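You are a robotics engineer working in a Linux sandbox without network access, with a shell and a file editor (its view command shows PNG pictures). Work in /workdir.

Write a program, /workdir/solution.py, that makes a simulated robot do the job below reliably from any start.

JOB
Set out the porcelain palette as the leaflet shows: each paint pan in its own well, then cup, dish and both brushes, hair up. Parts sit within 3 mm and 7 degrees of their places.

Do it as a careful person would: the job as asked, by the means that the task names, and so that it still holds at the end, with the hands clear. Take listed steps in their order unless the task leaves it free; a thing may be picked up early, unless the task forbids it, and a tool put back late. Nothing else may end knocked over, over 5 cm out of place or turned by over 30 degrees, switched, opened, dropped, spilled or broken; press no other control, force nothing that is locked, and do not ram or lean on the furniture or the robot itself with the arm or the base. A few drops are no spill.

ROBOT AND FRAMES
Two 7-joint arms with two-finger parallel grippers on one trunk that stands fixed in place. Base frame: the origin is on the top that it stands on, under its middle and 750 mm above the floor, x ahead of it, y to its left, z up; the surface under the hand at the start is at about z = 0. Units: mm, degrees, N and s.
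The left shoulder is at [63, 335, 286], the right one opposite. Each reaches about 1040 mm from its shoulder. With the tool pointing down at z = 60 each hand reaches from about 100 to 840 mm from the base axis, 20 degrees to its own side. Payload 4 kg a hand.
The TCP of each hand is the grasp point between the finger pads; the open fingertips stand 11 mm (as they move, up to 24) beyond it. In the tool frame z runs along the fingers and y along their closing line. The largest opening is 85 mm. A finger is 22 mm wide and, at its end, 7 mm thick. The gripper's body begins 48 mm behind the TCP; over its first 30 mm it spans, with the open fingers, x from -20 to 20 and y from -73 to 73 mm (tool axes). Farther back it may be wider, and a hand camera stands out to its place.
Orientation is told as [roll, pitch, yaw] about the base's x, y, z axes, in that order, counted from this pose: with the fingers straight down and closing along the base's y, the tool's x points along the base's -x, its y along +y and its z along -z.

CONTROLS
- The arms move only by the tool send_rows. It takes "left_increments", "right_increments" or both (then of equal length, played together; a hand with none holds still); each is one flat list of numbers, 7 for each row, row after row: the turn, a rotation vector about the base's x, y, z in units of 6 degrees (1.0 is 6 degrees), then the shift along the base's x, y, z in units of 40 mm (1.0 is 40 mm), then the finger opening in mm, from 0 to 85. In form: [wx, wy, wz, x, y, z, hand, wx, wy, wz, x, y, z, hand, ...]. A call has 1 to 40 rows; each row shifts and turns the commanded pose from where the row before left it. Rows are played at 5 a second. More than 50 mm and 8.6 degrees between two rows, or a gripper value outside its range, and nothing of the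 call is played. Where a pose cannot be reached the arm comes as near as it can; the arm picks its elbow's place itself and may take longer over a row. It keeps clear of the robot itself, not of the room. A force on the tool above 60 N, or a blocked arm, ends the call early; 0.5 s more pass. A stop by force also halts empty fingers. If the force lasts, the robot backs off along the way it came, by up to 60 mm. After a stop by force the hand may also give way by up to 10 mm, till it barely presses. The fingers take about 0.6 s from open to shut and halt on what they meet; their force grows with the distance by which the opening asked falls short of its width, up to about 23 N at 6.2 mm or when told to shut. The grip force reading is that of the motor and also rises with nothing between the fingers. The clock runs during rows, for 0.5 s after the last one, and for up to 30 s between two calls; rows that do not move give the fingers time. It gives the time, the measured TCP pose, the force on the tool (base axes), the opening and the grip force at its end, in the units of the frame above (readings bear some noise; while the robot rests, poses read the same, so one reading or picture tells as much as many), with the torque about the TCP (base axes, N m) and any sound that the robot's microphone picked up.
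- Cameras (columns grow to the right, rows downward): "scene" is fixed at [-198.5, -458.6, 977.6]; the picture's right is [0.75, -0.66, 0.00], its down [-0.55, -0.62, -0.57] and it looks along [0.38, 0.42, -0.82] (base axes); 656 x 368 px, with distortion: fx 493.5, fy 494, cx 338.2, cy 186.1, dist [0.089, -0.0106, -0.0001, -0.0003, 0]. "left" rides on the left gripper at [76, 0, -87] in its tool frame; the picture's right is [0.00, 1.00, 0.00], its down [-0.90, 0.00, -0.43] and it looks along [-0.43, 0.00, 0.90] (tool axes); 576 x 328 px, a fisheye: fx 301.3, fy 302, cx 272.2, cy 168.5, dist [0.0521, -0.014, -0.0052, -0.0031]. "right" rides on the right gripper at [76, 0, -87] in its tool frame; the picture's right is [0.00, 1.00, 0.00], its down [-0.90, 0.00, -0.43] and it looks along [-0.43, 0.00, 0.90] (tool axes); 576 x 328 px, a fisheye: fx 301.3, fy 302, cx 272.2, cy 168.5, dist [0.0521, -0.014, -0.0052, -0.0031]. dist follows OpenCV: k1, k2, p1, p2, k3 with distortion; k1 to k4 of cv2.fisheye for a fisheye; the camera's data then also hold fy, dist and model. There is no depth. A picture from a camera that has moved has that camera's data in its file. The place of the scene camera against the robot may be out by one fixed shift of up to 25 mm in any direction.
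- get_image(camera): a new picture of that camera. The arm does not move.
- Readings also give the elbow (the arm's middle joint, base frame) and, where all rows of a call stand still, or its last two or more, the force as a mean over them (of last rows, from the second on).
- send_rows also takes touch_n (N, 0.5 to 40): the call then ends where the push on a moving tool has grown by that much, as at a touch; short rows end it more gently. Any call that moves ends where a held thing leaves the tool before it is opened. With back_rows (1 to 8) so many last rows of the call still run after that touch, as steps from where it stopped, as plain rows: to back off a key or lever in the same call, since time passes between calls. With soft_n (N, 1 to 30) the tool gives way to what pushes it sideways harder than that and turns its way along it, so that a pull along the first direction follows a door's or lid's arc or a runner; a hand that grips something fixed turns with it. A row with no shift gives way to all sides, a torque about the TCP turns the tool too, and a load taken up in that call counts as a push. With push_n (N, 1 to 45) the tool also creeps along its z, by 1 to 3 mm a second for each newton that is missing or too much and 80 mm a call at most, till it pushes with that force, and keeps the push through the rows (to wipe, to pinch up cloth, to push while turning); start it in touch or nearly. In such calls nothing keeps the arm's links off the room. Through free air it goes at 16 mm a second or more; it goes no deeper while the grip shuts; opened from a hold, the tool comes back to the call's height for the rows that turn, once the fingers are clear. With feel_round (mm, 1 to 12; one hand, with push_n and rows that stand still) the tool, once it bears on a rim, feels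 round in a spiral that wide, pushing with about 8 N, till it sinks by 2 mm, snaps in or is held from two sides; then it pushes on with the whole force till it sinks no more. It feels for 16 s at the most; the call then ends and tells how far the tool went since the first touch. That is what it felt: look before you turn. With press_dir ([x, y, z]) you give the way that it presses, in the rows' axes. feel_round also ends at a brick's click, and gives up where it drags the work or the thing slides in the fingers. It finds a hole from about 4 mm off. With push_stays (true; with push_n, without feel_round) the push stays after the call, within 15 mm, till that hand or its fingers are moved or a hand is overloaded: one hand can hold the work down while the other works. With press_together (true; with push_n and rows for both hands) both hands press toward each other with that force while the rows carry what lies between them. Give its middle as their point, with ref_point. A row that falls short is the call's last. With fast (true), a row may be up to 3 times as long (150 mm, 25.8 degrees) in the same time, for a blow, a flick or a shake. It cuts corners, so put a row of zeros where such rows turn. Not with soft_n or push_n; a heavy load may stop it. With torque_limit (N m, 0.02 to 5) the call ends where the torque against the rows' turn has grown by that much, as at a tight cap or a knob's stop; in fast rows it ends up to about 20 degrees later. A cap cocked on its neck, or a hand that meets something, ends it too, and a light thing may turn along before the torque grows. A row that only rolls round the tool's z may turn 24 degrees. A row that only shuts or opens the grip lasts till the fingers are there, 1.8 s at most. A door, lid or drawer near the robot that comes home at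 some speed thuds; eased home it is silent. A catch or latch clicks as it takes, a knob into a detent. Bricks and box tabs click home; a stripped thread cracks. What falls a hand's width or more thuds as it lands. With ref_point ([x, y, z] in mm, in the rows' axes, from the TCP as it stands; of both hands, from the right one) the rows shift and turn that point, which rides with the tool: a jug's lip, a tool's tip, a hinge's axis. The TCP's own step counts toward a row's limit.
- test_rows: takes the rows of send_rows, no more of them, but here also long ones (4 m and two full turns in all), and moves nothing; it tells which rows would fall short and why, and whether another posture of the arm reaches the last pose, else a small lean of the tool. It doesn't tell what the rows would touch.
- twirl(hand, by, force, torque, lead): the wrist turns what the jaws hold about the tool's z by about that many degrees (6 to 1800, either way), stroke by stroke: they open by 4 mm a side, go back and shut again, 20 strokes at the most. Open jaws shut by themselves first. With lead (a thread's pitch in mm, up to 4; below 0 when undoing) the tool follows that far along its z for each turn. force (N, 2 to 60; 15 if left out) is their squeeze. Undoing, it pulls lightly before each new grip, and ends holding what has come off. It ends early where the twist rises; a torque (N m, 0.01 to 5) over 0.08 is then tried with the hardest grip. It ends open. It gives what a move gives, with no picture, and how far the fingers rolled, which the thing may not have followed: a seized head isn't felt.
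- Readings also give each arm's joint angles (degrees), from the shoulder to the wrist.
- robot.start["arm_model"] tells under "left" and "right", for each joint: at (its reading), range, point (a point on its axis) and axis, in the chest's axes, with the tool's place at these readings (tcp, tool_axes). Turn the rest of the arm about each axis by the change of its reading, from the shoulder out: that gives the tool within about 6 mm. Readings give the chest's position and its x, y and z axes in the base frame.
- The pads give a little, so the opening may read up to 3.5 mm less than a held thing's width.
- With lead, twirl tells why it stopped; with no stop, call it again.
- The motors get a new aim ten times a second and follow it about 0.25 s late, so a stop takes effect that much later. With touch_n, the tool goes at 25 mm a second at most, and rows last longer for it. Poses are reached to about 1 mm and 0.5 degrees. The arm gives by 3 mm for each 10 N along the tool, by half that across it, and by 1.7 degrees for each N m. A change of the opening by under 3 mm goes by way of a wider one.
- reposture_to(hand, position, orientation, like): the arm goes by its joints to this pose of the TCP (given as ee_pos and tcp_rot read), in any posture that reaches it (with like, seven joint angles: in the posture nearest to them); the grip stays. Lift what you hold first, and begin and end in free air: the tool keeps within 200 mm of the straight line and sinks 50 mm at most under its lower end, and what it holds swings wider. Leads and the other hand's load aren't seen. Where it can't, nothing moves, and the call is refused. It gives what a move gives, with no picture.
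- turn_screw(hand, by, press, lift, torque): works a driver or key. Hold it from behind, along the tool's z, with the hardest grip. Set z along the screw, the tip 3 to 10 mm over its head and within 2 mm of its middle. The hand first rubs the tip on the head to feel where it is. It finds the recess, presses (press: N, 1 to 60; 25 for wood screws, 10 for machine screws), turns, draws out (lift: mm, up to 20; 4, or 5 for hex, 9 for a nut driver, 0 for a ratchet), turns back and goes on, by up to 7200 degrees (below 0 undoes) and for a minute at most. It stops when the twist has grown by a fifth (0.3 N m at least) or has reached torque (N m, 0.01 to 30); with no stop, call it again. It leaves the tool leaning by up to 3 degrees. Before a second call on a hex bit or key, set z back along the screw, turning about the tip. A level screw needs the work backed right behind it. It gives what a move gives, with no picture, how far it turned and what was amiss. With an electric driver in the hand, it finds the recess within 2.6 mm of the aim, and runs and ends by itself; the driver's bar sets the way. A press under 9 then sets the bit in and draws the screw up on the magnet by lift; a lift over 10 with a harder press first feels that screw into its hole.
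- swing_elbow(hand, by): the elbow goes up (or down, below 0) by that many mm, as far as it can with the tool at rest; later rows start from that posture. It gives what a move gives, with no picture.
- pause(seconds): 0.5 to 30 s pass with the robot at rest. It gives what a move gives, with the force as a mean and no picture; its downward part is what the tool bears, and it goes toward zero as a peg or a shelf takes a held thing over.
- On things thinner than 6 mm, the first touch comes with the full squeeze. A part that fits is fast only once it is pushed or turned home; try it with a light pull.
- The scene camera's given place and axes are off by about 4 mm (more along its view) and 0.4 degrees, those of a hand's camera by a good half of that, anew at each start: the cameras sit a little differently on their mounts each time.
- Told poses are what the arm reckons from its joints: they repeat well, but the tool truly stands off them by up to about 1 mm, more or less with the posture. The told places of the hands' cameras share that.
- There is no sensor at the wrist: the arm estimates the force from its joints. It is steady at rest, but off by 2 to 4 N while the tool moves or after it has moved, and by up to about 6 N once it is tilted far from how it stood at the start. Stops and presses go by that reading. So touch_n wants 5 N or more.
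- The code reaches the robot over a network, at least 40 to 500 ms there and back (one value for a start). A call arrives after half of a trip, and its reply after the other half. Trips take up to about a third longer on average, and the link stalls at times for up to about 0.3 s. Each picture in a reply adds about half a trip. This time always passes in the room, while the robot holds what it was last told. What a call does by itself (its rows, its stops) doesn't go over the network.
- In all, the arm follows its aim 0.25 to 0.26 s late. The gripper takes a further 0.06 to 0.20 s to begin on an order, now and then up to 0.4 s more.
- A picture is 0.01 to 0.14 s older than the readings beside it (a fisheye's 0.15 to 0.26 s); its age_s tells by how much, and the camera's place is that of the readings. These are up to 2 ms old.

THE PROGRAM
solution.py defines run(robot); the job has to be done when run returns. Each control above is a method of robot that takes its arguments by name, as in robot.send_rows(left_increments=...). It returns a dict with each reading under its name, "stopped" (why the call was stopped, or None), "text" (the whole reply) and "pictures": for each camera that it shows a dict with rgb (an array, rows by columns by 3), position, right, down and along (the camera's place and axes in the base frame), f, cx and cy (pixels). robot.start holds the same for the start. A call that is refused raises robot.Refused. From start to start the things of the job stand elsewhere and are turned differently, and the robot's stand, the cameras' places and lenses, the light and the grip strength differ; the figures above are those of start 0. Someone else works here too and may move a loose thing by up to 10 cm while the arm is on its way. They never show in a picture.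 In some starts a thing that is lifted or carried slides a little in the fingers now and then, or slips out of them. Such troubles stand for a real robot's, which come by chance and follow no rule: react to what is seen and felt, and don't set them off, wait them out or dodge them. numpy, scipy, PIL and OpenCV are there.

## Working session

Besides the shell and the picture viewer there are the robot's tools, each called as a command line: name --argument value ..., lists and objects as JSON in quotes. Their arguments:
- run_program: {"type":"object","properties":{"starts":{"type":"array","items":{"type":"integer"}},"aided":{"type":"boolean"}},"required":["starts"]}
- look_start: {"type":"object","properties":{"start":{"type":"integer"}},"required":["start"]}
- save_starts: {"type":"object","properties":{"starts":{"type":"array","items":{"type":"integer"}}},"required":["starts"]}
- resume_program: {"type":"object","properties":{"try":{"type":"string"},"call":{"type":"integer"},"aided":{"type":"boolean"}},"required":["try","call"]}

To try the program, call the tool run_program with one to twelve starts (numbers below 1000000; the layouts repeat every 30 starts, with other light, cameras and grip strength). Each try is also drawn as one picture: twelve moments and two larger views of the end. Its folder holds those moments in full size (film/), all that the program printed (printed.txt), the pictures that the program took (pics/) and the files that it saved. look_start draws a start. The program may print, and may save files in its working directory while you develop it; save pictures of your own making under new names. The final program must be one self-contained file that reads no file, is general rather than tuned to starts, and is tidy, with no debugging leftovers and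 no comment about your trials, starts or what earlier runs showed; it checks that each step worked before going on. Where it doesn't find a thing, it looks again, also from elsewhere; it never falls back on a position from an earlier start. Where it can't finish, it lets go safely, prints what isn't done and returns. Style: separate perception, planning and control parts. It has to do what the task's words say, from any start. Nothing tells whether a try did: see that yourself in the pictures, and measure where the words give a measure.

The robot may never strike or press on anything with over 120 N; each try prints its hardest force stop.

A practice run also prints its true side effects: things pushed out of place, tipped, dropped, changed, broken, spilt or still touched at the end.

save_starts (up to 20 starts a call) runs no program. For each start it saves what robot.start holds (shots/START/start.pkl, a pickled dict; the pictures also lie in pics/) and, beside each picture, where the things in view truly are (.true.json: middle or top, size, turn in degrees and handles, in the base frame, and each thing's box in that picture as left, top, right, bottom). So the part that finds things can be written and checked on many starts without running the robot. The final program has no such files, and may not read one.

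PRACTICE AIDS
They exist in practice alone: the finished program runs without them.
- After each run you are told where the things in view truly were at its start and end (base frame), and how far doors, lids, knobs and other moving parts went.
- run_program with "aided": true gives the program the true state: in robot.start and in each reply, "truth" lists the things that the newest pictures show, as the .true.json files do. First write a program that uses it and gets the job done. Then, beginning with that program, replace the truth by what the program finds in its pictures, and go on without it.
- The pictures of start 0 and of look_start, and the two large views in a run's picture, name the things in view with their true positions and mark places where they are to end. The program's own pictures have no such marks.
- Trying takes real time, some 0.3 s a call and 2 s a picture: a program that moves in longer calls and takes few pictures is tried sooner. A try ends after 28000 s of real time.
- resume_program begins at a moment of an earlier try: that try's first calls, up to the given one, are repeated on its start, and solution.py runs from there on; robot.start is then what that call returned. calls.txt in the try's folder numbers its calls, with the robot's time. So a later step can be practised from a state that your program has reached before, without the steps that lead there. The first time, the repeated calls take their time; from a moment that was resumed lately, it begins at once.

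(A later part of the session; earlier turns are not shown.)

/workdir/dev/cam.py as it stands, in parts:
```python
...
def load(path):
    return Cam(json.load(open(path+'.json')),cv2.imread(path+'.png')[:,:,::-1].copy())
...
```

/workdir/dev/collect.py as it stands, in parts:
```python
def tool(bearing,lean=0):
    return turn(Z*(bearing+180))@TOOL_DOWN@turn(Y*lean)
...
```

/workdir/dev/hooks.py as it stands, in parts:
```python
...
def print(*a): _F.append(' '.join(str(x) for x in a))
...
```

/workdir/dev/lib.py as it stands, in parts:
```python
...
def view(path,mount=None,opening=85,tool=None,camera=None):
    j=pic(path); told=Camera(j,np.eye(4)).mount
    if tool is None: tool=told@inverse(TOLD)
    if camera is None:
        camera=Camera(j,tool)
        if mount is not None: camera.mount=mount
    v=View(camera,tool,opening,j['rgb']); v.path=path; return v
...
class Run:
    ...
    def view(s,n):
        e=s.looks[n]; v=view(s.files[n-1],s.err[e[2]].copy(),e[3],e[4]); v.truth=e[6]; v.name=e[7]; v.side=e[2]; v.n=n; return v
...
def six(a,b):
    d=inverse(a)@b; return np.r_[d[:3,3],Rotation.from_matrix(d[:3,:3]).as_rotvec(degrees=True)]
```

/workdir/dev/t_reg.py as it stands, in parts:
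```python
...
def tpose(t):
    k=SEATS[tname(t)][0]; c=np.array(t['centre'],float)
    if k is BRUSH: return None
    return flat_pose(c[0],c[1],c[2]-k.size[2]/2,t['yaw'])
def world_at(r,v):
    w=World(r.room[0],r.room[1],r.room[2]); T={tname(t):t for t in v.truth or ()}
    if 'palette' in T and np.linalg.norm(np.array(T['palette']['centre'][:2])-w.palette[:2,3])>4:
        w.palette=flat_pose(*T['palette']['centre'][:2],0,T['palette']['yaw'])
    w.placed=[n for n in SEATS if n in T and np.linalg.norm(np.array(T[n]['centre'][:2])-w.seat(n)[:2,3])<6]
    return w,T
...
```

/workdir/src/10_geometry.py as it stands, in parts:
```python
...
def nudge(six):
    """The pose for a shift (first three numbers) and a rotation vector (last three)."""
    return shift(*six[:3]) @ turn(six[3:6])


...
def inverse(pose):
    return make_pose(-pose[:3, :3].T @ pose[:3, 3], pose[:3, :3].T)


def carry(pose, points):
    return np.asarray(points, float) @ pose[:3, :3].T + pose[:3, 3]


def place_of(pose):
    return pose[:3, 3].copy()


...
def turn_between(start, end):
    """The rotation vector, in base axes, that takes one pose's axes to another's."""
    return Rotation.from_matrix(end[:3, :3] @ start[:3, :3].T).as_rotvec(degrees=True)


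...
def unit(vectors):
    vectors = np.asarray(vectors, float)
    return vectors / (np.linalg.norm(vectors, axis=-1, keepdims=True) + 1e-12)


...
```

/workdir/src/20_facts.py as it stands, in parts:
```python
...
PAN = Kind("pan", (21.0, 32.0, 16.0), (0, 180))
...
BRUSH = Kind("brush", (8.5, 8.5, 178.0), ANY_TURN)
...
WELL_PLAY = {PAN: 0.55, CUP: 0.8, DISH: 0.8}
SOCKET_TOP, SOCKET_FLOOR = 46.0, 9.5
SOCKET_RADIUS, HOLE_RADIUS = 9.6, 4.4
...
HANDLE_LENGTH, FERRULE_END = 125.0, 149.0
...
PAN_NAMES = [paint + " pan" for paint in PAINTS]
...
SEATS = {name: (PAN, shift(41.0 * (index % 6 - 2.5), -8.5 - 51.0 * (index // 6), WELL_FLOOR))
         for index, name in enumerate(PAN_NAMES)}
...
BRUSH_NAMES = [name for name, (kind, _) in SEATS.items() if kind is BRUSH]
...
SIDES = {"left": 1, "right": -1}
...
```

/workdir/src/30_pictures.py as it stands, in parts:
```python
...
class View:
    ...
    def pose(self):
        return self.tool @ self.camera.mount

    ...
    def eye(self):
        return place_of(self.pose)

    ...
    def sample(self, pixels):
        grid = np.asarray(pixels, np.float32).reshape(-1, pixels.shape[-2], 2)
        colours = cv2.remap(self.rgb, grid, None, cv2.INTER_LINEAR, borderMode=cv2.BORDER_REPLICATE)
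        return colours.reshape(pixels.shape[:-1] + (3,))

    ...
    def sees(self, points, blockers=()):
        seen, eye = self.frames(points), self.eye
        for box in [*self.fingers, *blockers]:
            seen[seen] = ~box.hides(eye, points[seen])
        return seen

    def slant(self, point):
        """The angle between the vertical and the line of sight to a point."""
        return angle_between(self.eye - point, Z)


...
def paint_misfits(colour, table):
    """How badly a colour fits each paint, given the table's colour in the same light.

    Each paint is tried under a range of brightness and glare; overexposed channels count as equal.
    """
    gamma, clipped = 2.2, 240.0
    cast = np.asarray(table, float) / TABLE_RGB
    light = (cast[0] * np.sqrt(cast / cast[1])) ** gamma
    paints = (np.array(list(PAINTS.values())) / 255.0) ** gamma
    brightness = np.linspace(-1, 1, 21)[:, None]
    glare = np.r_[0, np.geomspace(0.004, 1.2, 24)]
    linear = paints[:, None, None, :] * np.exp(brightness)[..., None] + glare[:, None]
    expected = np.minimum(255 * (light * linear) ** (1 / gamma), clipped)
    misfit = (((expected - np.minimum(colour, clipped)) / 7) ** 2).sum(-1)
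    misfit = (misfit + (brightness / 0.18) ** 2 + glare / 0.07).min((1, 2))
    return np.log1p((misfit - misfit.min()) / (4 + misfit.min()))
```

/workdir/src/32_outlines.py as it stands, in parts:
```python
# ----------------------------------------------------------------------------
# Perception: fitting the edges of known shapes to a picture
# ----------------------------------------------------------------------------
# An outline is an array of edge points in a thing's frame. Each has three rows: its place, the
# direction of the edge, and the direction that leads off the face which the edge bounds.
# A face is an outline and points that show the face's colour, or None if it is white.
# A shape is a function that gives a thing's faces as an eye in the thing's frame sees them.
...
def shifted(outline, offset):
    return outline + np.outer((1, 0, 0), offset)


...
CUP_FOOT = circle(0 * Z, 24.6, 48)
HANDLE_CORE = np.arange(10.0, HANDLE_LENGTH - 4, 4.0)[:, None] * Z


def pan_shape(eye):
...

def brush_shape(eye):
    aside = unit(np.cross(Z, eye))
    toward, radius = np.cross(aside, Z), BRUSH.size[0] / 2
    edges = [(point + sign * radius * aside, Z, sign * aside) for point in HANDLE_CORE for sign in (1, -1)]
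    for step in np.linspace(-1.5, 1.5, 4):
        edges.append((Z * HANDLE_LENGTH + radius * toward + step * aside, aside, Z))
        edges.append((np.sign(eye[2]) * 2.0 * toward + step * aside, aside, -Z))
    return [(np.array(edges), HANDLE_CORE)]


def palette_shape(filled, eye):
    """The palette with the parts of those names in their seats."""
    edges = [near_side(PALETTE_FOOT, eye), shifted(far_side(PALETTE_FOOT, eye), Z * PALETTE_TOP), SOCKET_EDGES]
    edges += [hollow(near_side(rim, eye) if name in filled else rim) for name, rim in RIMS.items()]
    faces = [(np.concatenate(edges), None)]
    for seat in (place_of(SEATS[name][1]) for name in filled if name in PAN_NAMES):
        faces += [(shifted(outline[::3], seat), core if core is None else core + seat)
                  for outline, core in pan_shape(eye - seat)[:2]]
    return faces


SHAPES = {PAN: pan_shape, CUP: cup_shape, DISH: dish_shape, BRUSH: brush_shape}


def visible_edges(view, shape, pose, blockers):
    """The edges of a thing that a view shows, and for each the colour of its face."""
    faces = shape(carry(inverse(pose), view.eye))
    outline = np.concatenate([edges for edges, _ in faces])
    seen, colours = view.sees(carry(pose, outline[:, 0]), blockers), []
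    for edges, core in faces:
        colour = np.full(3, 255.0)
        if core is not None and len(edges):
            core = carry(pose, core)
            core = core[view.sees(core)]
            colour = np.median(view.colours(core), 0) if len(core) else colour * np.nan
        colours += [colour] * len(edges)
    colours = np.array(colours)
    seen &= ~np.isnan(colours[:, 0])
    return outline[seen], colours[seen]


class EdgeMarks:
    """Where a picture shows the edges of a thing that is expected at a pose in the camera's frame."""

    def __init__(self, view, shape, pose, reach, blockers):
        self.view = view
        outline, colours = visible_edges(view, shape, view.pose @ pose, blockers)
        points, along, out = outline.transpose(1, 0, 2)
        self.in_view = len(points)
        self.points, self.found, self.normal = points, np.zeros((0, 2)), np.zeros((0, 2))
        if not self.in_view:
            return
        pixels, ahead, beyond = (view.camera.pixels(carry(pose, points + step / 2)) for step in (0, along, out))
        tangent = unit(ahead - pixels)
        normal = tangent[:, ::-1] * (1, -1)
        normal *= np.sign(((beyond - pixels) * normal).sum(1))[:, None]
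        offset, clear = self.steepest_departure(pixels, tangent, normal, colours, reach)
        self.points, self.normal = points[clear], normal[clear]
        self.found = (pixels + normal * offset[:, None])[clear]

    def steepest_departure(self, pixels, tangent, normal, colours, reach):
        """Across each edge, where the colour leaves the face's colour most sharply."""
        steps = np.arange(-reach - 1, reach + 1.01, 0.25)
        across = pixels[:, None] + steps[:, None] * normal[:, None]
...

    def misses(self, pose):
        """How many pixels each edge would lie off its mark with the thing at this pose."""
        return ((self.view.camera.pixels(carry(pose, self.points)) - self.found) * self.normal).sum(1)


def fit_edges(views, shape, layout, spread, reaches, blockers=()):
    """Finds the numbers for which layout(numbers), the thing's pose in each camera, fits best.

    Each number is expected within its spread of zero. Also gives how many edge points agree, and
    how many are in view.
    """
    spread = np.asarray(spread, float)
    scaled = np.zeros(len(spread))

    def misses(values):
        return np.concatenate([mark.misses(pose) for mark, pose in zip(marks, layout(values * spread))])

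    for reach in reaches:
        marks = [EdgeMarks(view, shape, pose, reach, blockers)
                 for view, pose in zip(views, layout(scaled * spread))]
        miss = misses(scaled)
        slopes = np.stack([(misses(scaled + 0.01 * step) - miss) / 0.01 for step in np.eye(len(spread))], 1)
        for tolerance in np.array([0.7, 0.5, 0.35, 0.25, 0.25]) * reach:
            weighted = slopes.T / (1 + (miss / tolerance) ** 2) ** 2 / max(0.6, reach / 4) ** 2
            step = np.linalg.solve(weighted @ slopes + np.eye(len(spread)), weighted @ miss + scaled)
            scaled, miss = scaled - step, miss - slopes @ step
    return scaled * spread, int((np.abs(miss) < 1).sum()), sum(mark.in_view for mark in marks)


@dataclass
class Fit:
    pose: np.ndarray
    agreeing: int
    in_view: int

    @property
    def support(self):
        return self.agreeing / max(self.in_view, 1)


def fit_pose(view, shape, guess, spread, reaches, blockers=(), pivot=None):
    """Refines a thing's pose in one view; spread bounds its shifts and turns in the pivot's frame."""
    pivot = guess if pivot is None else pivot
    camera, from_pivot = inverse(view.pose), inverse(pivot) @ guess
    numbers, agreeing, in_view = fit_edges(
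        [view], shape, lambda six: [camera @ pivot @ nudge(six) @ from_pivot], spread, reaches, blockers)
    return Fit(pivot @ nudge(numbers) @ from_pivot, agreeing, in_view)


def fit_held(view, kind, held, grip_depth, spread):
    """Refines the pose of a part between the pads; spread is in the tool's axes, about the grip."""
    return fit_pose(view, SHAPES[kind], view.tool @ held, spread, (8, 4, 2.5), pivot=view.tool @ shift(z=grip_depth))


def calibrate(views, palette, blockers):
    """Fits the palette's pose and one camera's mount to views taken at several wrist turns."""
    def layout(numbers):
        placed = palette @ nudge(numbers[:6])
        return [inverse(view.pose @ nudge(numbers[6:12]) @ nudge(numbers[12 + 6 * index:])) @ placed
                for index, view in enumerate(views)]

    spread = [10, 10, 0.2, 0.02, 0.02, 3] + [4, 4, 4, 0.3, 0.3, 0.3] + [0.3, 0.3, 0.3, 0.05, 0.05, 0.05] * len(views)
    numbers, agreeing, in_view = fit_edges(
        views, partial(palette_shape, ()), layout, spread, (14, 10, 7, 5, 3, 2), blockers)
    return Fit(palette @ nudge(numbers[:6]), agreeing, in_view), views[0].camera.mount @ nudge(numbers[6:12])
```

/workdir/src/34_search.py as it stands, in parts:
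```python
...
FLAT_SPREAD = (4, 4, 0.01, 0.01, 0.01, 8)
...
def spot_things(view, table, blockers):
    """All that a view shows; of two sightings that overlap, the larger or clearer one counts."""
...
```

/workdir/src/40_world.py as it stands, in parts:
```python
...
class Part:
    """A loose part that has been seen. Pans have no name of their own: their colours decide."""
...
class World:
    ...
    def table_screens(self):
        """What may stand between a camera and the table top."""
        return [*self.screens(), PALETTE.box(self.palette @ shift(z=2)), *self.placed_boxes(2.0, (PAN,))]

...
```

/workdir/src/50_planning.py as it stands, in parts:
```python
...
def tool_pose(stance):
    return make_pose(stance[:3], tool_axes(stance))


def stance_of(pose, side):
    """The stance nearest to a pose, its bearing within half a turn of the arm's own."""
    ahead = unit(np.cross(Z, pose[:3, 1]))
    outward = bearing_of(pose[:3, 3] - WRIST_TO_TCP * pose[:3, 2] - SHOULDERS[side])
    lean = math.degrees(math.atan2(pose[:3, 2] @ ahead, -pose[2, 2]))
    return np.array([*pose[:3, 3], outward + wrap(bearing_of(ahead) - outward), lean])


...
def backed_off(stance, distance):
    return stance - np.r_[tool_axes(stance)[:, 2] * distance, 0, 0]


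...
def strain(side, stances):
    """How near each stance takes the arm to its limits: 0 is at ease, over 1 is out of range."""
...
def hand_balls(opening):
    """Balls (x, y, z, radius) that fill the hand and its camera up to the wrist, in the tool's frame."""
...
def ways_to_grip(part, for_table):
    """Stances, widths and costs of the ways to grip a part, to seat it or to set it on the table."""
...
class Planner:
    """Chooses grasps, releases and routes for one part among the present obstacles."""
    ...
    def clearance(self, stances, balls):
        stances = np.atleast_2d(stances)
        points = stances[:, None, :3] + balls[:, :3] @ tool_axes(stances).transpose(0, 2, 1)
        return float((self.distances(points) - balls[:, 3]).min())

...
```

View /workdir/view/a.png

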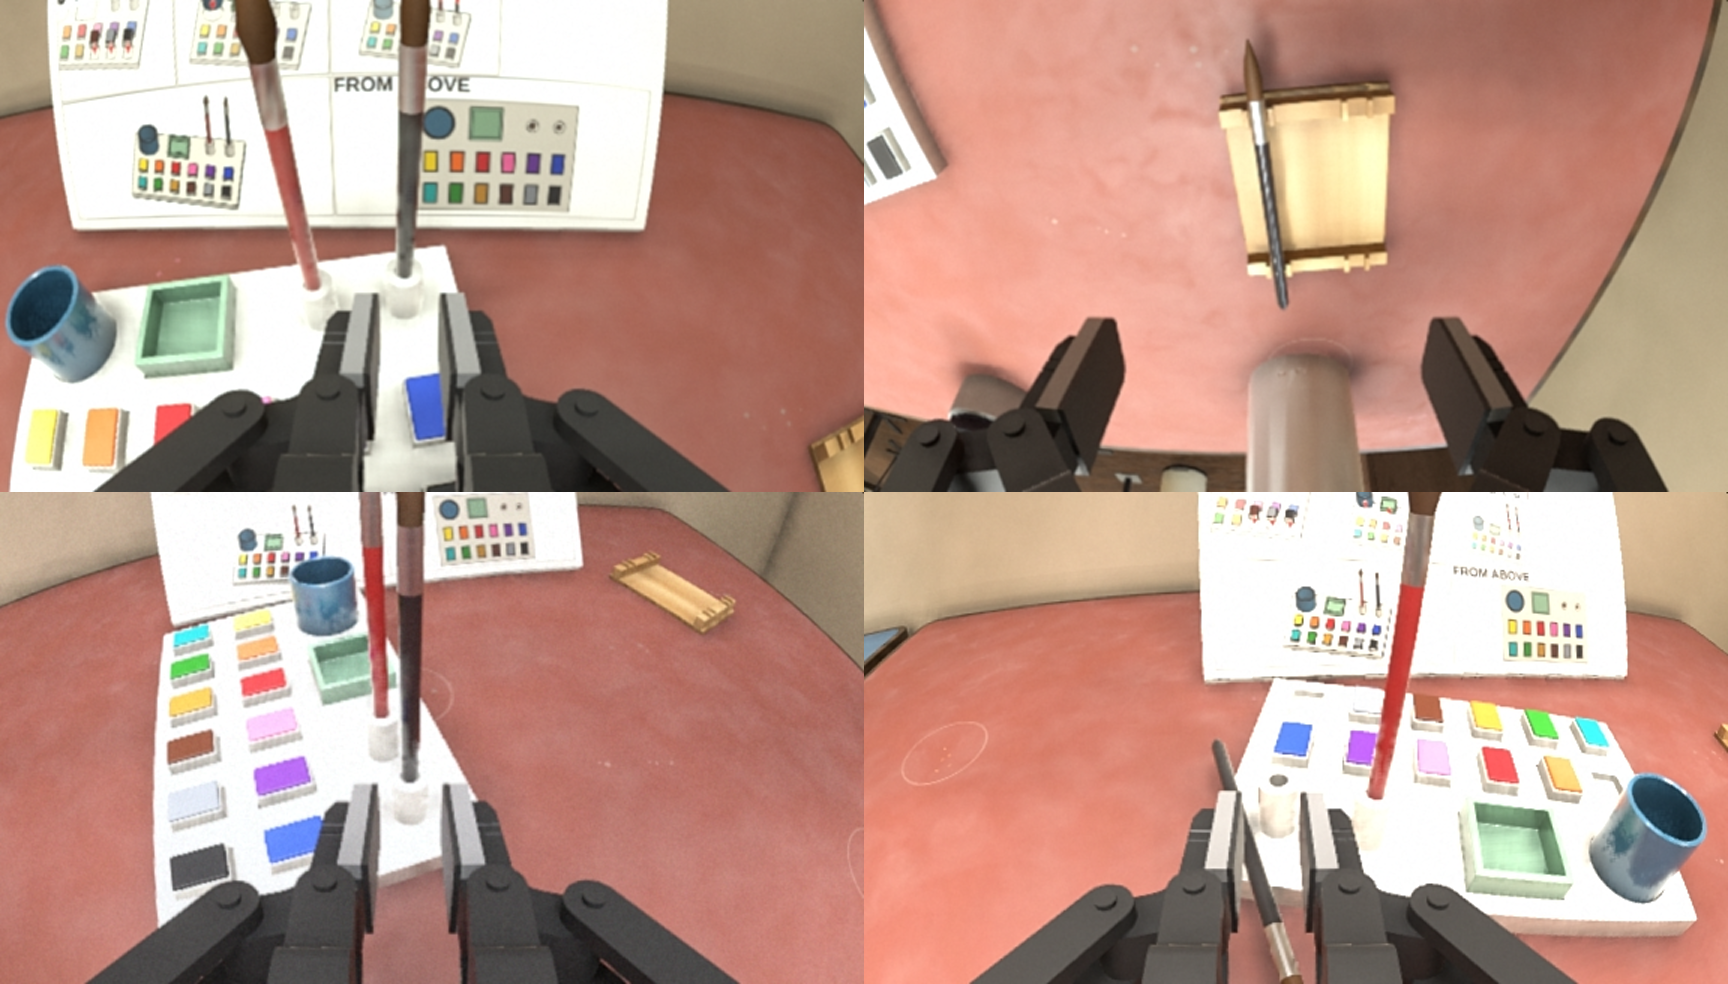

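```bash
cd /workdir && python3 - <<'E'
import re
p='src/32_outlines.py'; s=open(p).read()
a=s.index('def brush_shape'); b=s.index('def palette_shape')
s=s[:a]+'''def across_brush(eye, height, radius, out):
    """The edge that runs across a brush at a height, on the side toward an eye."""
    aside = unit(np.cross(Z, eye))
    middle = Z * height + radius * np.cross(aside, Z)
    return np.array([(middle + step * aside, aside, out) for step in np.linspace(-1.5, 1.5, 5)])


def held_brush_shape(eye):
    """The handle's flanks and both ends of the ferrule."""
    aside, radius = unit(np.cross(Z, eye)), BRUSH.size[0] / 2
    flanks = np.array([(point + sign * radius * aside, Z, sign * aside) for point in HANDLE_CORE for sign in (1, -1)])
    return [(flanks, HANDLE_CORE), (across_brush(eye, HANDLE_LENGTH, radius, Z), HANDLE_CORE),
            (across_brush(eye, FERRULE_END, radius, -Z), HAIR_CORE)]


def brush_shape(eye):
    return [*held_brush_shape(eye), (across_brush(eye, 0.0, 2.0 * np.sign(eye[2]), -Z), HANDLE_CORE)]


'''+s[b:]
s=s.replace('''HANDLE_CORE = np.arange(10.0, HANDLE_LENGTH - 4, 4.0)[:, None] * Z
''','''HANDLE_CORE = np.arange(10.0, HANDLE_LENGTH - 4, 4.0)[:, None] * Z
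HAIR_CORE = (FERRULE_END + np.arange(2.0, 12.0))[:, None] * Z
''')
a=s.index('    for seat in (place_of(SEATS[name][1]) for name in filled'); b=s.index('SHAPES = {')
s=s[:a]+'''    for kind, seat in ((SEATS[name][0], place_of(SEATS[name][1])) for name in filled if name not in BRUSH_NAMES):
        faces += [(shifted(outline[::3], seat), core if core is None else core + seat)
                  for outline, core in SHAPES[kind](eye - seat)[:-1]]
    return faces


'''+s[b:]
a=s.index('def visible_edges'); b=s.index('    def misses(self')
s=s[:a]+'''def visible_edges(view, shape, pose, blockers):
    """The edges of a thing that a view shows, and for each the number and the colour of its face."""
    faces = shape(carry(inverse(pose), view.eye))
    colours = np.full((len(faces), 3), 255.0)
    for number, (edges, core) in enumerate(faces):
        if core is not None and len(edges):
            core = carry(pose, core)
            core = core[view.sees(core)]
            colours[number] = np.median(view.colours(core), 0) if len(core) else np.nan
    outline = np.concatenate([edges for edges, _ in faces])
    numbers = np.repeat(np.arange(len(faces)), [len(edges) for edges, _ in faces])
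    seen = view.sees(carry(pose, outline[:, 0]), blockers) & ~np.isnan(colours[numbers, 0])
    return outline[seen], numbers[seen], colours[numbers[seen]]


class EdgeMarks:
    """Where a picture shows the edges of a thing that is expected at a pose in the camera's frame."""

    def __init__(self, view, shape, pose, reach, blockers):
        self.view = view
        outline, faces, colours = visible_edges(view, shape, view.pose @ pose, blockers)
        points, along, out = outline.transpose(1, 0, 2)
        self.faces_in_view = self.faces = faces
        self.points, self.found, self.normal = points, np.zeros((0, 2)), np.zeros((0, 2))
        if not len(points):
            return
        pixels, ahead, beyond = (view.camera.pixels(carry(pose, points + step / 2)) for step in (0, along, out))
        tangent = unit(ahead - pixels)
        normal = tangent[:, ::-1] * (1, -1)
        normal *= np.sign(((beyond - pixels) * normal).sum(1))[:, None]
        steps = np.arange(-reach - 1, reach + 1.01, 0.25)
        across = pixels[:, None] + steps[:, None] * normal[:, None]
        profile = sum(view.sample(across + side * tangent[:, None]) for side in (-1, 0, 1)) / 3
        offset, clear = steepest_rise(np.linalg.norm(profile - colours[:, None], axis=2), steps)
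        self.faces_in_view = faces[clear | (profile.min((1, 2)) < OVEREXPOSED)]
        self.points, self.normal, self.faces = points[clear], normal[clear], faces[clear]
        self.found = (pixels + normal * offset[:, None])[clear]

'''+s[b:]
s=s.replace('''class EdgeMarks:''','''def steepest_rise(profiles, steps):
    """The step at which each profile rises most sharply, near steps preferred, and whether it is clear."""
    rise = 4 * ndimage.gaussian_filter1d(profiles, 2, axis=1, order=1)
    best = np.argmax((rise / (1 + (steps / (steps[-1] - 1)) ** 2))[:, 4:-4], 1) + 4
    before, peak, after = (rise[np.arange(len(best)), best + step] for step in (-1, 0, 1))
    fine = np.clip(0.5 * (before - after) / np.minimum(before - 2 * peak + after, -1e-6), -2, 2)
    return steps[best] + 0.25 * fine, (peak > 8) & (np.abs(fine) < 2)


class EdgeMarks:''')
s=s.replace('''    Each number is expected within its spread of zero. Also gives how many edge points agree, and
    how many are in view.
''','''    Each number is expected within its spread of zero. Also gives, for each face, how many edge
    points agree and how many are in view.
''')
s=s.replace('''    return scaled * spread, int((np.abs(miss) < 1).sum()), sum(mark.in_view for mark in marks)
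''','''    in_view = np.bincount(np.concatenate([mark.faces_in_view for mark in marks]))
    agreeing = np.bincount(np.concatenate([mark.faces for mark in marks])[np.abs(miss) < 1], minlength=len(in_view))
    return scaled * spread, np.c_[agreeing, in_view]
''')
a=s.index('@dataclass\nclass Fit'); b=s.index('def fit_pose')
s=s[:a]+'''class Fit:
    """A pose, and how well the picture bears it out: on the whole, and on the weakest face."""

    def __init__(self, pose, counts):
        self.pose = pose
        self.agreeing, self.in_view = counts.sum(0)
        self.support = self.agreeing / max(self.in_view, 1)
        self.weakest = min((agreeing / in_view for agreeing, in_view in counts if in_view > 3), default=0)


'''+s[b:]
s=s.replace("numbers, agreeing, in_view = fit_edges(","numbers, counts = fit_edges(").replace("agreeing, in_view)\n\n\ndef fit_held","counts)\n\n\ndef fit_held").replace("nudge(numbers[:6]), agreeing, in_view)","nudge(numbers[:6]), counts)")
s=s.replace("    return fit_pose(view, SHAPES[kind], view.tool @ held, spread, (8, 4, 2.5), pivot","    shape = held_brush_shape if kind is BRUSH else SHAPES[kind]\n    return fit_pose(view, shape, view.tool @ held, spread, (8, 4, 2.5), pivot")
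open(p,'w').write(s)
p='src/30_pictures.py'; s=open(p).read()
s=s.replace('''# ----------------------------------------------------------------------------


class Camera''','''# ----------------------------------------------------------------------------

OVEREXPOSED = 240.0


class Camera''').replace("gamma, clipped = 2.2, 240.0","gamma = 2.2").replace("clipped","OVEREXPOSED")
open(p,'w').write(s)
p='src/20_facts.py'; s=open(p).read()
s=s.replace("SOCKET_TOP, SOCKET_FLOOR = 46.0, 9.5","SOCKET_TOP, SOCKET_FLOOR = 46.0, 15.7")
open(p,'w').write(s)
E
cat > dev/t_x.py <<'E'
from t_reg import *
def one(d):
    r=Run(d); out=[]
    for n,l in r.looks.items():
        if l[3]<25 or not l[6]: continue
        v=r.view(n); w,T=world_at(r,v); sc=w.table_screens()
        for s in spot_things(v,w.table,sc):
            if s.kind is BRUSH: continue
            real=min(np.linalg.norm(s.pose[:2,3]-t['centre'][:2]) for t in T.values())<8
            sh=SHAPES[s.kind]
            f=fit_pose(v,sh,s.pose,FLAT_SPREAD,(3,2,),sc)
            out.append((real,s.kind is PAN,s.strength,f.support,f.weakest,s.distance,v.slant(s.pose[:3,3])))
    return out
with Pool(2) as p: R=np.array(sum(p.map(one,[f'010_start{s}' for s in (0,3,5,8,10,11)],1),[]),float)
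np.save('/tmp/R.npy',R)
E
python3 dev/t_x.py; python3 -c "
import numpy as np
np.set_printoptions(suppress=True,precision=2,linewidth=200)
R=np.load('/tmp/R.npy'); q=(0,1,2,5,10,25,50,75,90,100)
for real,pan in ((1,1),(1,0),(0,1)):
    S=R[(R[:,0]==real)&(R[:,1]==pan)]; print('real',real,pan,len(S))
    print('strength',np.percentile(S[:,2],q)); print('support',np.percentile(S[:,3],q)); print('weakest',np.percentile(S[:,4],q)); print('slant',np.percentile(S[:,6],q))
S=R[(R[:,0]==0)]; print(S[S[:,4]>0.2]);S=R[(R[:,0]==1)]; print(S[(S[:,4]<0.3)&(S[:,5]<330)])
"
```

```text
real 1 1 726
strength [0.48 0.53 0.55 0.61 0.66 0.73 0.8  0.87 0.91 0.97]
support [0.36 0.44 0.47 0.54 0.58 0.67 0.79 0.89 0.98 1.  ]
weakest [0.   0.   0.   0.   0.   0.14 0.5  0.71 0.95 1.  ]
slant [ 2.14  4.2   9.72 14.98 18.93 23.78 35.28 44.2  48.22 51.94]
real 1 0 85
strength [0.78 0.79 0.79 0.8  0.81 0.86 0.92 0.96 0.97 0.99]
support [0.45 0.54 0.56 0.58 0.71 0.81 0.93 0.99 1.   1.  ]
weakest [0.04 0.11 0.32 0.49 0.53 0.67 0.87 0.98 1.   1.  ]
slant [ 3.45  8.53  9.59 13.7  19.42 22.45 37.38 42.96 46.36 50.45]
real 0 1 55
strength [0.45 0.45 0.45 0.46 0.47 0.48 0.51 0.53 0.56 0.65]
support [0.21 0.22 0.23 0.25 0.26 0.31 0.38 0.51 0.56 0.68]
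weakest [0.   0.   0.   0.   0.   0.   0.   0.   0.   0.23]
slant [27.15 28.17 29.17 32.25 36.84 43.12 46.78 49.17 50.59 51.85]
[[  0.     1.     0.51   0.42   0.23 487.81  30.73]]
[[  1.     1.     0.85   0.75   0.   257.48  45.54]
 [  1.     1.     0.74   0.77   0.08 277.22  30.13]
 [  1.     1.     0.93   0.67   0.05 310.71  41.13]
 [  1.     1.     0.9    0.67   0.1  223.67  38.56]
 [  1.     1.     0.84   0.81   0.   321.85  18.88]
 [  1.     1.     0.79   0.81   0.23 213.76  28.84]
 [  1.     1.     0.79   0.79   0.15 213.83  29.33]
 [  1.     1.     0.85   0.75   0.   223.08  23.75]
 [  1.     1.     0.54   0.75   0.   321.72  19.31]
 [  1.     1.     0.76   0.69   0.   273.75  47.23]
 [  1.     1.     0.91   0.58   0.   324.43  22.79]
 [  1.     1.     0.94   0.5    0.   316.98  19.35]
 [  1.     1.     0.69   0.62   0.05 321.    21.14]
 [  1.     1.     0.93   0.55   0.1  301.26   7.08]
 [  1.     1.     0.78   0.48   0.   326.35  23.62]
 [  1.     1.     0.81   0.77   0.08 266.72  40.72]
 [  1.     1.     0.8    0.75   0.   291.96  47.28]
 [  1.     1.     0.9    0.75   0.25 208.22  22.25]
 [  1.     1.     0.82   0.69   0.   201.75  21.98]
 [  1.     1.     0.89   0.52   0.19 295.86  43.59]
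 [  1.     1.     0.88   0.83   0.   321.07  42.03]
 [  1.     1.     0.95   0.85   0.12 278.49  50.19]
 [  1.     1.     0.9    0.64   0.   289.28  36.64]
 [  1.     1.     0.95   0.69   0.1  246.69  44.74]
 [  1.     1.     0.86   0.83   0.   258.46  46.96]
 [  1.     1.     0.91   0.7    0.14 207.7   50.85]
 [  1.     1.     0.8    0.74   0.24 250.75  42.74]
 [  1.     1.     0.97   0.62   0.25 200.85  20.7 ]
 [  1.     1.     0.96   0.85   0.25 202.38  21.58]
 [  1.     1.     0.72   0.67   0.05 252.41  41.72]
 [  1.     1.     0.97   0.77   0.15 249.96  41.44]
 [  1.     1.     0.77   0.83   0.   318.17  50.68]
 [  1.     1.     0.79   0.81   0.12 203.9   38.72]
 [  1.     1.     0.72   0.85   0.25 206.37  20.9 ]
 [  1.     1.     0.69   0.83   0.   219.82  31.2 ]
 [  1.     1.     0.77   0.68   0.15 310.36  40.08]
 [  1.     1.     0.87   0.83   0.   307.58  40.55]
 [  1.     1.     0.86   0.58   0.   230.48  41.11]
 [  1.     1.     0.94   0.68   0.23 200.31  22.19]
 [  1.     0.     0.88   0.8    0.04 265.18  44.81]
 [  1.     1.     0.97   0.56   0.12 202.71  22.04]
 [  1.     1.     0.87   0.73   0.12 201.15  21.52]
 [  1.     1.     0.85   0.65   0.   274.66  46.98]
 [  1.     1.     0.85   0.7    0.19 218.45  30.62]
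 [  1.     1.     0.95   0.88   0.25 205.49  21.88]
 [  1.     1.     0.93   0.73   0.   202.21  21.82]
 [  1.     1.     0.81   0.85   0.12 206.61  22.16]
 [  1.     1.     0.88   0.83   0.   206.8   30.62]
 [  1.     1.     0.89   0.7    0.14 317.14  41.88]
 [  1.     1.     0.69   0.64   0.   296.55  37.36]
 [  1.     1.     0.87   0.77   0.08 264.85  48.55]
 [  1.     1.     0.91   0.77   0.08 279.66  32.23]
 [  1.     1.     0.84   0.75   0.   236.34  41.8 ]
 [  1.     1.     0.84   0.85   0.12 325.31  43.51]
 [  1.     1.     0.91   0.88   0.25 282.44  45.67]
 [  1.     1.     0.86   0.75   0.25 267.52  42.57]
 [  1.     1.     0.75   0.64   0.15 319.15  51.56]
 [  1.     1.     0.84   0.66   0.   262.45  43.78]
 [  1.     1.     0.87   0.83   0.   304.89  49.15]
 [  1.     1.     0.83   0.83   0.25 206.59  23.12]
 [  1.     1.     0.97   0.69   0.   205.44  22.65]
 [  1.     1.     0.89   0.78   0.14 273.49  46.74]
 [  1.     1.     0.85   0.66   0.   260.54  44.12]
 [  1.     1.     0.78   0.7    0.14 310.23  50.02]
 [  1.     1.     0.86   0.66   0.   288.95  46.87]
 [  1.     1.     0.74   0.69   0.25 206.03  22.37]
 [  1.     1.     0.6    0.79   0.12 262.27  26.54]
 [  1.     1.     0.89   0.79   0.23 278.15  51.41]
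 [  1.     1.     0.66   0.83   0.   238.72  43.32]
 [  1.     1.     0.78   0.67   0.05 317.44  42.57]
 [  1.     1.     0.82   0.75   0.29 276.68  50.99]
 [  1.     1.     0.89   0.79   0.15 232.79  41.63]
 [  1.     1.     0.63   0.77   0.   254.51  46.94]
 [  1.     1.     0.81   0.6    0.   292.37  47.93]
 [  1.     1.     0.82   0.82   0.12 279.69  45.45]
 [  1.     1.     0.85   0.77   0.12 201.8   22.03]
 [  1.     1.     0.82   0.81   0.   253.6   39.52]
 [  1.     1.     0.84   0.65   0.12 202.21  21.54]
 [  1.     1.     0.86   0.79   0.15 290.47  36.38]
 [  1.     1.     0.84   0.66   0.   279.19  51.33]
 [  1.     1.     0.88   0.66   0.   281.17  51.52]
 [  1.     1.     0.83   0.66   0.   321.49  45.89]]
```

```bash
cd /workdir && python3 -c "
import numpy as np
np.set_printoptions(suppress=True,precision=2,linewidth=200)
R=np.load('/tmp/R.npy')
for real in (1,0):
    S=R[R[:,0]==real]; t=np.sort(S[:,2]+S[:,3]); print(t[:25] if real else t[-25:])
"
python3 - <<'E'
p='/workdir/src/32_outlines.py'; s=open(p).read()
s=s.replace('''"""The edges of a thing that a view shows, and for each the number and the colour of its face."""''','''"""The edges of a thing that a view shows, and for each the colour of its face."""''')
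s=s.replace('''    numbers = np.repeat(np.arange(len(faces)), [len(edges) for edges, _ in faces])
    seen = view.sees(carry(pose, outline[:, 0]), blockers) & ~np.isnan(colours[numbers, 0])
    return outline[seen], numbers[seen], colours[numbers[seen]]
''','''    colours = np.repeat(colours, [len(edges) for edges, _ in faces], 0)
    seen = view.sees(carry(pose, outline[:, 0]), blockers) & ~np.isnan(colours[:, 0])
    return outline[seen], colours[seen]
''')
s=s.replace("outline, faces, colours = visible","outline, colours = visible").replace("        self.faces_in_view = self.faces = faces\n","        self.in_view = 0\n")
s=s.replace('''        self.faces_in_view = faces[clear | (profile.min((1, 2)) < OVEREXPOSED)]
        self.points, self.normal, self.faces = points[clear], normal[clear], faces[clear]
''','''        self.in_view = int((clear | (profile.min((1, 2)) < OVEREXPOSED)).sum())
        self.points, self.normal = points[clear], normal[clear]
''')
s=s.replace('''Also gives, for each face, how many edge
    points agree and how many are in view.
''','''Also gives how many edge points agree, and
    how many are in view.
''')
s=s.replace('''    in_view = np.bincount(np.concatenate([mark.faces_in_view for mark in marks]))
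    agreeing = np.bincount(np.concatenate([mark.faces for mark in marks])[np.abs(miss) < 1], minlength=len(in_view))
    return scaled * spread, np.c_[agreeing, in_view]
''','''    return scaled * spread, int((np.abs(miss) < 1).sum()), sum(mark.in_view for mark in marks)
''')
a=s.index('class Fit:'); b=s.index('def fit_pose')
s=s[:a]+'''@dataclass
class Fit:
    pose: np.ndarray
    agreeing: int
    in_view: int

    @property
    def support(self):
        return self.agreeing / max(self.in_view, 1)


'''+s[b:]
s=s.replace("numbers, counts = fit_edges(","numbers, agreeing, in_view = fit_edges(").replace(", counts)",", agreeing, in_view)")
open(p,'w').write(s)
E
grep -n counts src/*.py
```

```text
[1.11 1.12 1.12 1.17 1.19 1.19 1.19 1.21 1.21 1.21 1.22 1.22 1.22 1.22 1.23 1.23 1.23 1.23 1.23 1.23 1.23 1.24 1.24 1.24 1.25]
[0.89 0.91 0.92 0.92 0.94 0.97 0.97 1.01 1.01 1.01 1.02 1.02 1.02 1.03 1.03 1.06 1.06 1.07 1.07 1.07 1.11 1.17 1.2  1.22 1.33]
src/34_search.py:260:    """All that a view shows; of two sightings that overlap, the larger or clearer one counts."""
```

```bash
cd /workdir && cat > dev/t_x.py <<'E'
from t_reg import *
for s in (0,3,5,8,10):
    r=Run(f'010_start{s}')
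    for e in r.log:
        if e[0] in('gripped','over seat') and e[2]=='brush':
            v=r.view(e[1])
            if e[0]=='gripped': h0=e[3]
            out=[]
            for spread in ((2,.2,.2,.1,.1,.1),(3,.3,1,.1,3,.1)):
                f=fit_held(v,BRUSH,h0,19,spread); h=inverse(v.tool)@f.pose
                out+=[six(h0,h)[[0,2]] if 0 else np.r_[(inverse(h0)@h)[:3,3]@np.array([h0[:3,:3].T@np.cross(Y,h0[:3,2]),Z]).T,turn_between(h0,h)[1]],f.agreeing,f.in_view]
            print(s,e[0][:4],e[1],*out)
E
python3 dev/t_x.py
```

```text
0 grip 90 [ 0.58 -1.03  0.  ] 16 32 [-1.41 -1.53  0.46] 25 32
0 over 91 [ 0.29 -0.54  0.  ] 15 32 [ 0.27 -3.   -0.92] 23 32
0 over 92 [-0.98  1.51 -0.01] 20 34 [ 2.62 -1.34 -2.92] 31 32
0 over 93 [-0.56  0.97 -0.  ] 13 32 [ 2.84 -1.89 -2.99] 19 32
0 grip 108 [ 0.41 -0.79  0.  ] 14 32 [-1.5  -1.53  0.46] 19 32
0 over 109 [ 0.25 -0.48 -0.  ] 16 32 [ 1.13 -3.35 -1.51] 26 32
0 over 110 [-0.81  1.34 -0.01] 29 34 [ 2.51 -0.41 -2.31] 31 32
0 over 111 [-1.33  2.24 -0.01] 8 34 [ 1.35  3.7  -3.28] 32 34
0 over 112 [-0.62  1.05 -0.  ] 13 34 [ 2.52  3.25 -5.03] 24 34
3 grip 81 [ 0.62 -1.17 -0.  ] 17 32 [ 0.76 -2.71 -1.04] 26 32
3 over 82 [ 0.62 -1.16 -0.  ] 21 32 [ 0.9  -2.84 -1.17] 22 32
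3 grip 85 [ 0.54 -1.    0.  ] 17 32 [ 2.39 -3.44 -2.32] 21 32
3 over 86 [ 0.51 -0.98 -0.  ] 21 32 [-0.39 -2.32 -0.55] 27 32
5 grip 78 [ 0.38 -0.69  0.  ] 15 32 [ 1.87 -4.22 -2.07] 27 32
5 over 79 [ 0.3  -0.54  0.  ] 15 32 [ 0.45 -3.62 -1.24] 21 32
8 grip 80 [ 0.37 -0.73 -0.  ] 12 32 [ 0.73 -1.85 -0.77] 23 32
8 over 81 [ 0.36 -0.74 -0.  ] 25 32 [-0.03 -2.16 -0.76] 27 32
8 grip 84 [ 0.28 -0.63 -0.  ] 17 32 [ 0.57 -1.88 -0.78] 20 32
8 over 85 [ 0.34 -0.71 -0.  ] 21 32 [ 1.88 -2.93 -1.96] 27 32
10 grip 76 [ 0.5  -0.8   0.01] 23 32 [-2.48  1.34  2.39] 21 32
10 over 77 [ 0.45 -0.8   0.  ] 18 32 [ 1.54 -1.84 -1.06] 20 32
10 grip 80 [ 0.19 -0.44  0.  ] 12 27 [-0.29 -0.1   0.42] 12 27
10 over 81 [ 0.16 -0.4   0.  ] 17 27 [ 0.13 -0.51 -0.04] 16 27
```

```bash
cd /workdir && cat > dev/t_x.py <<'E'
from t_reg import *
ims=[]
for s in (0,3,5,8,10):
    r=Run(f'010_start{s}')
    for e in r.log:
        if e[0] in('gripped','over seat') and e[2]=='brush':
            v=r.view(e[1])
            if e[0]=='gripped': h0=e[3]
            P=v.tool@h0; eye=carry(inverse(P),v.eye); out=[]
            tw=unit(eye*(1,1,0)); asd=np.cross(Z,tw)
            for z0 in (125,149):
                zs=np.arange(z0-5,z0+5,.05); pts=np.array([[Z*z+tw*4.25+asd*a for z in zs] for a in (-2.5,-2,-1.5,1.5,2,2.5)])
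                c=v.colours(carry(P,pts)).mean(0); g=np.linalg.norm(ndimage.gaussian_filter1d(c,6,axis=0,order=1),axis=1); out.append(zs[g.argmax()])
            ws=[]
            for z in (95,105,118,137):
                a=np.arange(-7,7,.03); pts=np.array([[Z*(z+dz)+asd*x for x in a] for dz in (-2,-1,0,1,2)])
                c=v.colours(carry(P,pts)).mean(0); g=np.linalg.norm(ndimage.gaussian_filter1d(c,8,axis=0,order=1),axis=1)
                lo=a[np.where(a<-3.3,g,0).argmax()]; hi=a[np.where(a>3.3,g,0).argmax()]; ws.append(hi-lo)
            print(s,e[0][:4],e[1],np.array(out),round(out[1]-out[0],2),np.array(ws),eye.round())
E
python3 dev/t_x.py
```

```text
0 grip 90 [124.15 147.75] 23.6 [8.07 8.13 7.47 8.58] [-58.  -1. 185.]
0 over 91 [124.4 147.8] 23.4 [7.77 7.77 8.07 9.87] [-58.  -1. 185.]
0 over 92 [128.  151.3] 23.3 [7.8  7.8  7.62 8.49] [-58.  -1. 185.]
0 over 93 [129.55 153.1 ] 23.55 [7.65 7.56 8.28 8.43] [-58.  -1. 185.]
0 grip 108 [124.35 147.8 ] 23.45 [8.07 6.66 6.63 8.7 ] [-57.  -0. 184.]
0 over 109 [124.4 147.9] 23.5 [7.92 7.98 8.01 8.61] [-57.  -0. 184.]
0 over 110 [127.55 151.15] 23.6 [7.74 7.92 7.86 8.46] [-57.  -0. 184.]
0 over 111 [125.25 153.  ] 27.75 [7.56 7.44 7.56 8.97] [-57.  -0. 184.]
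0 over 112 [123.2 153.1] 29.9 [7.62 7.41 7.41 7.71] [-57.  -0. 184.]
3 grip 81 [124.3 147.6] 23.3 [ 8.85  8.67  8.01 10.38] [-60.  -2. 180.]
3 over 82 [124.45 147.7 ] 23.25 [7.92 8.16 8.31 8.46] [-60.  -2. 180.]
3 grip 85 [124.6  147.95] 23.35 [7.17 7.41 7.56 9.24] [-60.  -1. 180.]
3 over 86 [124.75 148.05] 23.3 [7.56 8.25 8.34 9.03] [-60.  -1. 180.]
5 grip 78 [124.25 147.4 ] 23.15 [ 7.98  8.79  7.71 10.47] [-57.  -0. 181.]
5 over 79 [124.35 147.55] 23.2 [ 7.47  7.5  10.86  9.33] [-57.  -0. 181.]
8 grip 80 [124.65 148.2 ] 23.55 [ 8.22  8.1   7.65 10.38] [-54.   0. 178.]
8 over 81 [124.75 148.3 ] 23.55 [8.07 8.25 8.31 8.55] [-54.   0. 178.]
8 grip 84 [124.7 148.3] 23.6 [ 7.02  7.2   7.71 10.47] [-56.   0. 179.]
8 over 85 [124.9 148.4] 23.5 [ 7.92  8.16  7.95 12.84] [-56.   0. 179.]
10 grip 76 [124.95 148.2 ] 23.25 [ 8.01  8.91  8.43 10.32] [-55.   0. 177.]
10 over 77 [125.1 148.2] 23.1 [7.65 8.19 8.16 8.34] [-55.   0. 177.]
10 grip 80 [124.6 147.8] 23.2 [ 7.08  7.44  7.89 10.2 ] [-69.   1. 170.]
10 over 81 [124.8  147.95] 23.15 [10.71 10.8   7.89 10.35] [-69.   1. 170.]
```

```bash
cd /workdir && grep -n -A14 "black pan" runs/007_start0/printed.txt | cut -c1-200 | head -30; grep -A40 "^black pan [0-9]" runs/010_start0/log.txt | awk '/^cup/{exit} {print}' | sed -E 's/\[\[.*(\[[^]]*\])\]/\1/' | cut -c1-170 | uniq -c; cat dev/t_plan.py
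```

```text
84:black pan 505.8
85:black pan: it isn't where it was seen
86:black pan: it isn't where it was seen
87-   pick right [ 75.09 231.44  27.96  75.06  40.  ] 43.0 pic 66
88-   gripped pic 67 w 21.2 d [-1.31 -0.82  0.08] [-0.   -0.    0.11] 46 50 drift 171
89-   unwind right 136
90-   pick right [270.98 138.77  31.5   89.33   0.  ] 43.0 pic 69
91-   gripped pic 70 w 20.7 d [-0.59 -0.02  0.03] [0.   0.   0.01] 38 50 drift 87
92-   over seat pic 71 w 20.7 d [-0.87  0.88  2.34] [ 0.   -0.06  0.08] 46 50 drift 4
93-   pal 9 9 [-0.32 -0.    0.06 -0.01  0.   -0.03]
94:black pan: the palette isn't where it was
95:black pan: it isn't where it was seen
96-cup 782.8
97-   pick left [429.86 393.69  49.     1.94   0.  ] 72.0 pic 99
98-   gripped pic 100 w 49.6 d [0.69 0.91 0.03] [-0.    0.01  0.  ] 21 79 drift 122
99-   over seat pic 101 w 49.6 d [-0.49 -0.82  2.19] [ 0.08  1.25 -0.01] 61 80 drift 121
100-   pal 83 84 [1.42 1.83 0.13 0.   0.02 0.4 ]
101-   touch [ 0.73 -0.16  2.63 -0.1   0.  ]
102-   felt [-0.17 -0.26 -2.27  2.6   1.3 ] stopped in row 2 (left hand): it sank and bears ag
103-dish 830.5
104-   pick right [327.26 268.2   30.    38.37   0.  ] 72.0 pic 103
105-   gripped pic 104 w 50.0 d [-0.67 -0.55  0.11] [-0.    0.03 -0.1 ] 49 85 drift 109
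106-   over seat pic 105 w 50.0 d [-1.1   0.55  2.6 ] [ 0.04  1.42 -0.17] 59 86 drift 110
107-   pal 32 46 [ 0.65 -3.36  0.36  0.   -0.04 -0.42]
108-   touch [ 0.53  0.22  4.39 -0.22  0.02]
109-   felt [ 4.83 -7.18  3.09 -0.72  0.22] None
      1 black pan 558.8
      3    cannot follow right [ 340.1 -319.7  499.    -0.3    0.2] [71.0, 228.0, 28.0, 77.0, 40.0]
      3    cannot follow right [146.3  236.3  165.5   -0.07 -14.9 ] [85.0, 239.0, 27.0, -14.0, -40.0]
      3    cannot follow right [146.3  236.3  165.5   -0.07 -14.9 ] [85.0, 239.0, 27.0, 166.0, 40.0]
      7 black pan: no hand can take it to its place
from lib import *
def world_of(st):
    th=truth(st); p=th['porcelain palette']
    try: table,foot,_=pickle.load(open(f'/workdir/runs/006_start{st}/room.pkl','rb'))
    except Exception:
        c=carry(flat_pose(*p['centre'][:2],0,p['yaw']),PALETTE_EDGES[:,0]); table=(np.array([0,min(t['centre'][1] for t in th.values())-130]),np.array([730,800])); foot=shift(max(c[:,0].max()+10,540),p['centre'][1]*0)
    W=World(table,foot,flat_pose(*p['centre'][:2],0,p['yaw'])); P={}
    for n,(k,_) in SEATS.items():
        if k is BRUSH:
            t=th.get('red mop brush'); f=flat_pose(*t['centre'][:2],0,t['yaw']+90)@shift(62.5-89,50*(n[0]=='b')); pose=lying(f,20)
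        else:
            t=th.get({'cup':'water cup','dish':'mixing dish'}.get(n,n.replace(' pan',' paint pan')))
            if t is None: continue
            pose=flat_pose(*t['centre'][:2],0,t['yaw'])
        P[n]=Part(k,pose,n,100,3,np.zeros(12)); W.parts.append(P[n])
    W.locate_rest(); return W,P
def one(st):
    try: W,P=world_of(st)
    except Exception as e: return f'{st} skip {e}'
    now={s:parking_stance(s) for s in SIDES}; out=[]; t0=time.time()
    for n,part in P.items():
        pl=Planner(W,part); G=pl.grasps(part,now); T=pl.transfers(G,part.kind,W.seat(n))
        if not T:
            D=pl.grasps(part,now,True); out.append(f'[{n} STAGE {len(G)} {len(D)} {part.pose[:2,3]}]')
        else:
            g,r=T[0]; up=lambda s,z:raised(s,z)
            b=np.r_[hand_balls(g.width),load_balls(part.kind,g.held)]
            ro=next(pl.routes(g.side,up(g.stance,40),up(r,31+15*(part.kind is BRUSH)),b),None)
            ap=next(Planner(W).routes(g.side,now[g.side],backed_off(g.stance,70),hand_balls(g.opening)),None)
            if ro is None or ap is None: out.append(f'[{n} NOROUTE {ro is None} {ap is None}]')
            if part.kind is BRUSH: out.append(f'{g.side[0]}{g.stance[4]:.0f}>{r[3]:.0f}/{strain(g.side,r)[0]:.1f}')
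            elif abs(g.stance[4])>1: out.append(f'{g.side[0]}{g.stance[4]:.0f}')
            now={s:parking_stance(s) for s in SIDES}; now[g.side]=retreat_from(r)
        W.forget(part); W.placed.append(n)
    return f'{st} {time.time()-t0:.0f}s '+' '.join(out)
if __name__=='__main__':
    from multiprocessing import Pool
    for r in Pool(2).map(one,range(30)): print(r)
```

```bash
cd /workdir && cat > dev/t_x.py <<'E'
from t_reg import *
r=Run('010_start0'); w=World(*r.room); w.placed=PAN_NAMES[1:11]
t=[t for t in r.looks[19][6] if 'black paint' in t['name']][0]; print(t)
part=Part(PAN,tpose(t),None,100,3); w.parts=[part]; pl=Planner(w,part)
for (stance,width,cost),side in itertools.product(ways_to_grip(part,True),SIDES):
    st=stance_of(tool_pose(stance),side); way=np.array([backed_off(st,d) for d in (0,8,20,40,70)])
    e=strain(side,way).max(); c=pl.clearance(way,hand_balls(width+9))
    if e<1.4 and c>-15: print(side,st.round(),width,round(e,2),round(c,1))
E
python3 dev/t_x.py
```

```text
{'name': 'black paint pan', 'centre': [76.0, 241.0, 8.0], 'size': [21.0, 32.0, 16.0], 'yaw': -14.0, 'tilt': 0, 'foot_top_z': [0.0, 16.0]}
right [ 80. 240.  28. -14. -20.] 32.0 0.18 -9.2
right [ 81. 240.  28. -14. -30.] 32.0 0.15 -2.7
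left [ 84. 239.  27. -14. -40.] 32.0 1.05 4.6
right [ 84. 239.  27. -14. -40.] 32.0 0.12 4.6
right [ 75. 235.  29.  76.  30.] 21.0 0.16 -11.8
right [ 74. 232.  28.  76.  40.] 21.0 0.26 4.6
right [ 80. 240.  28. 166.  20.] 32.0 0.02 -9.2
right [ 81. 240.  28. 166.  30.] 32.0 0.12 -3.7
left [  84.  239.   27. -194.   40.] 32.0 1.33 4.6
right [ 84. 239.  27. 166.  40.] 32.0 0.22 4.6
right [ 75. 237.  29. 256. -20.] 21.0 1.38 4.4
left [  75.  235.   29. -104.  -30.] 21.0 1.27 4.6
right [ 75. 235.  29. 256. -30.] 21.0 1.36 4.6
left [  74.  232.   28. -104.  -40.] 21.0 0.45 -5.8
right [ 74. 232.  28. 256. -40.] 21.0 1.31 -5.8
```

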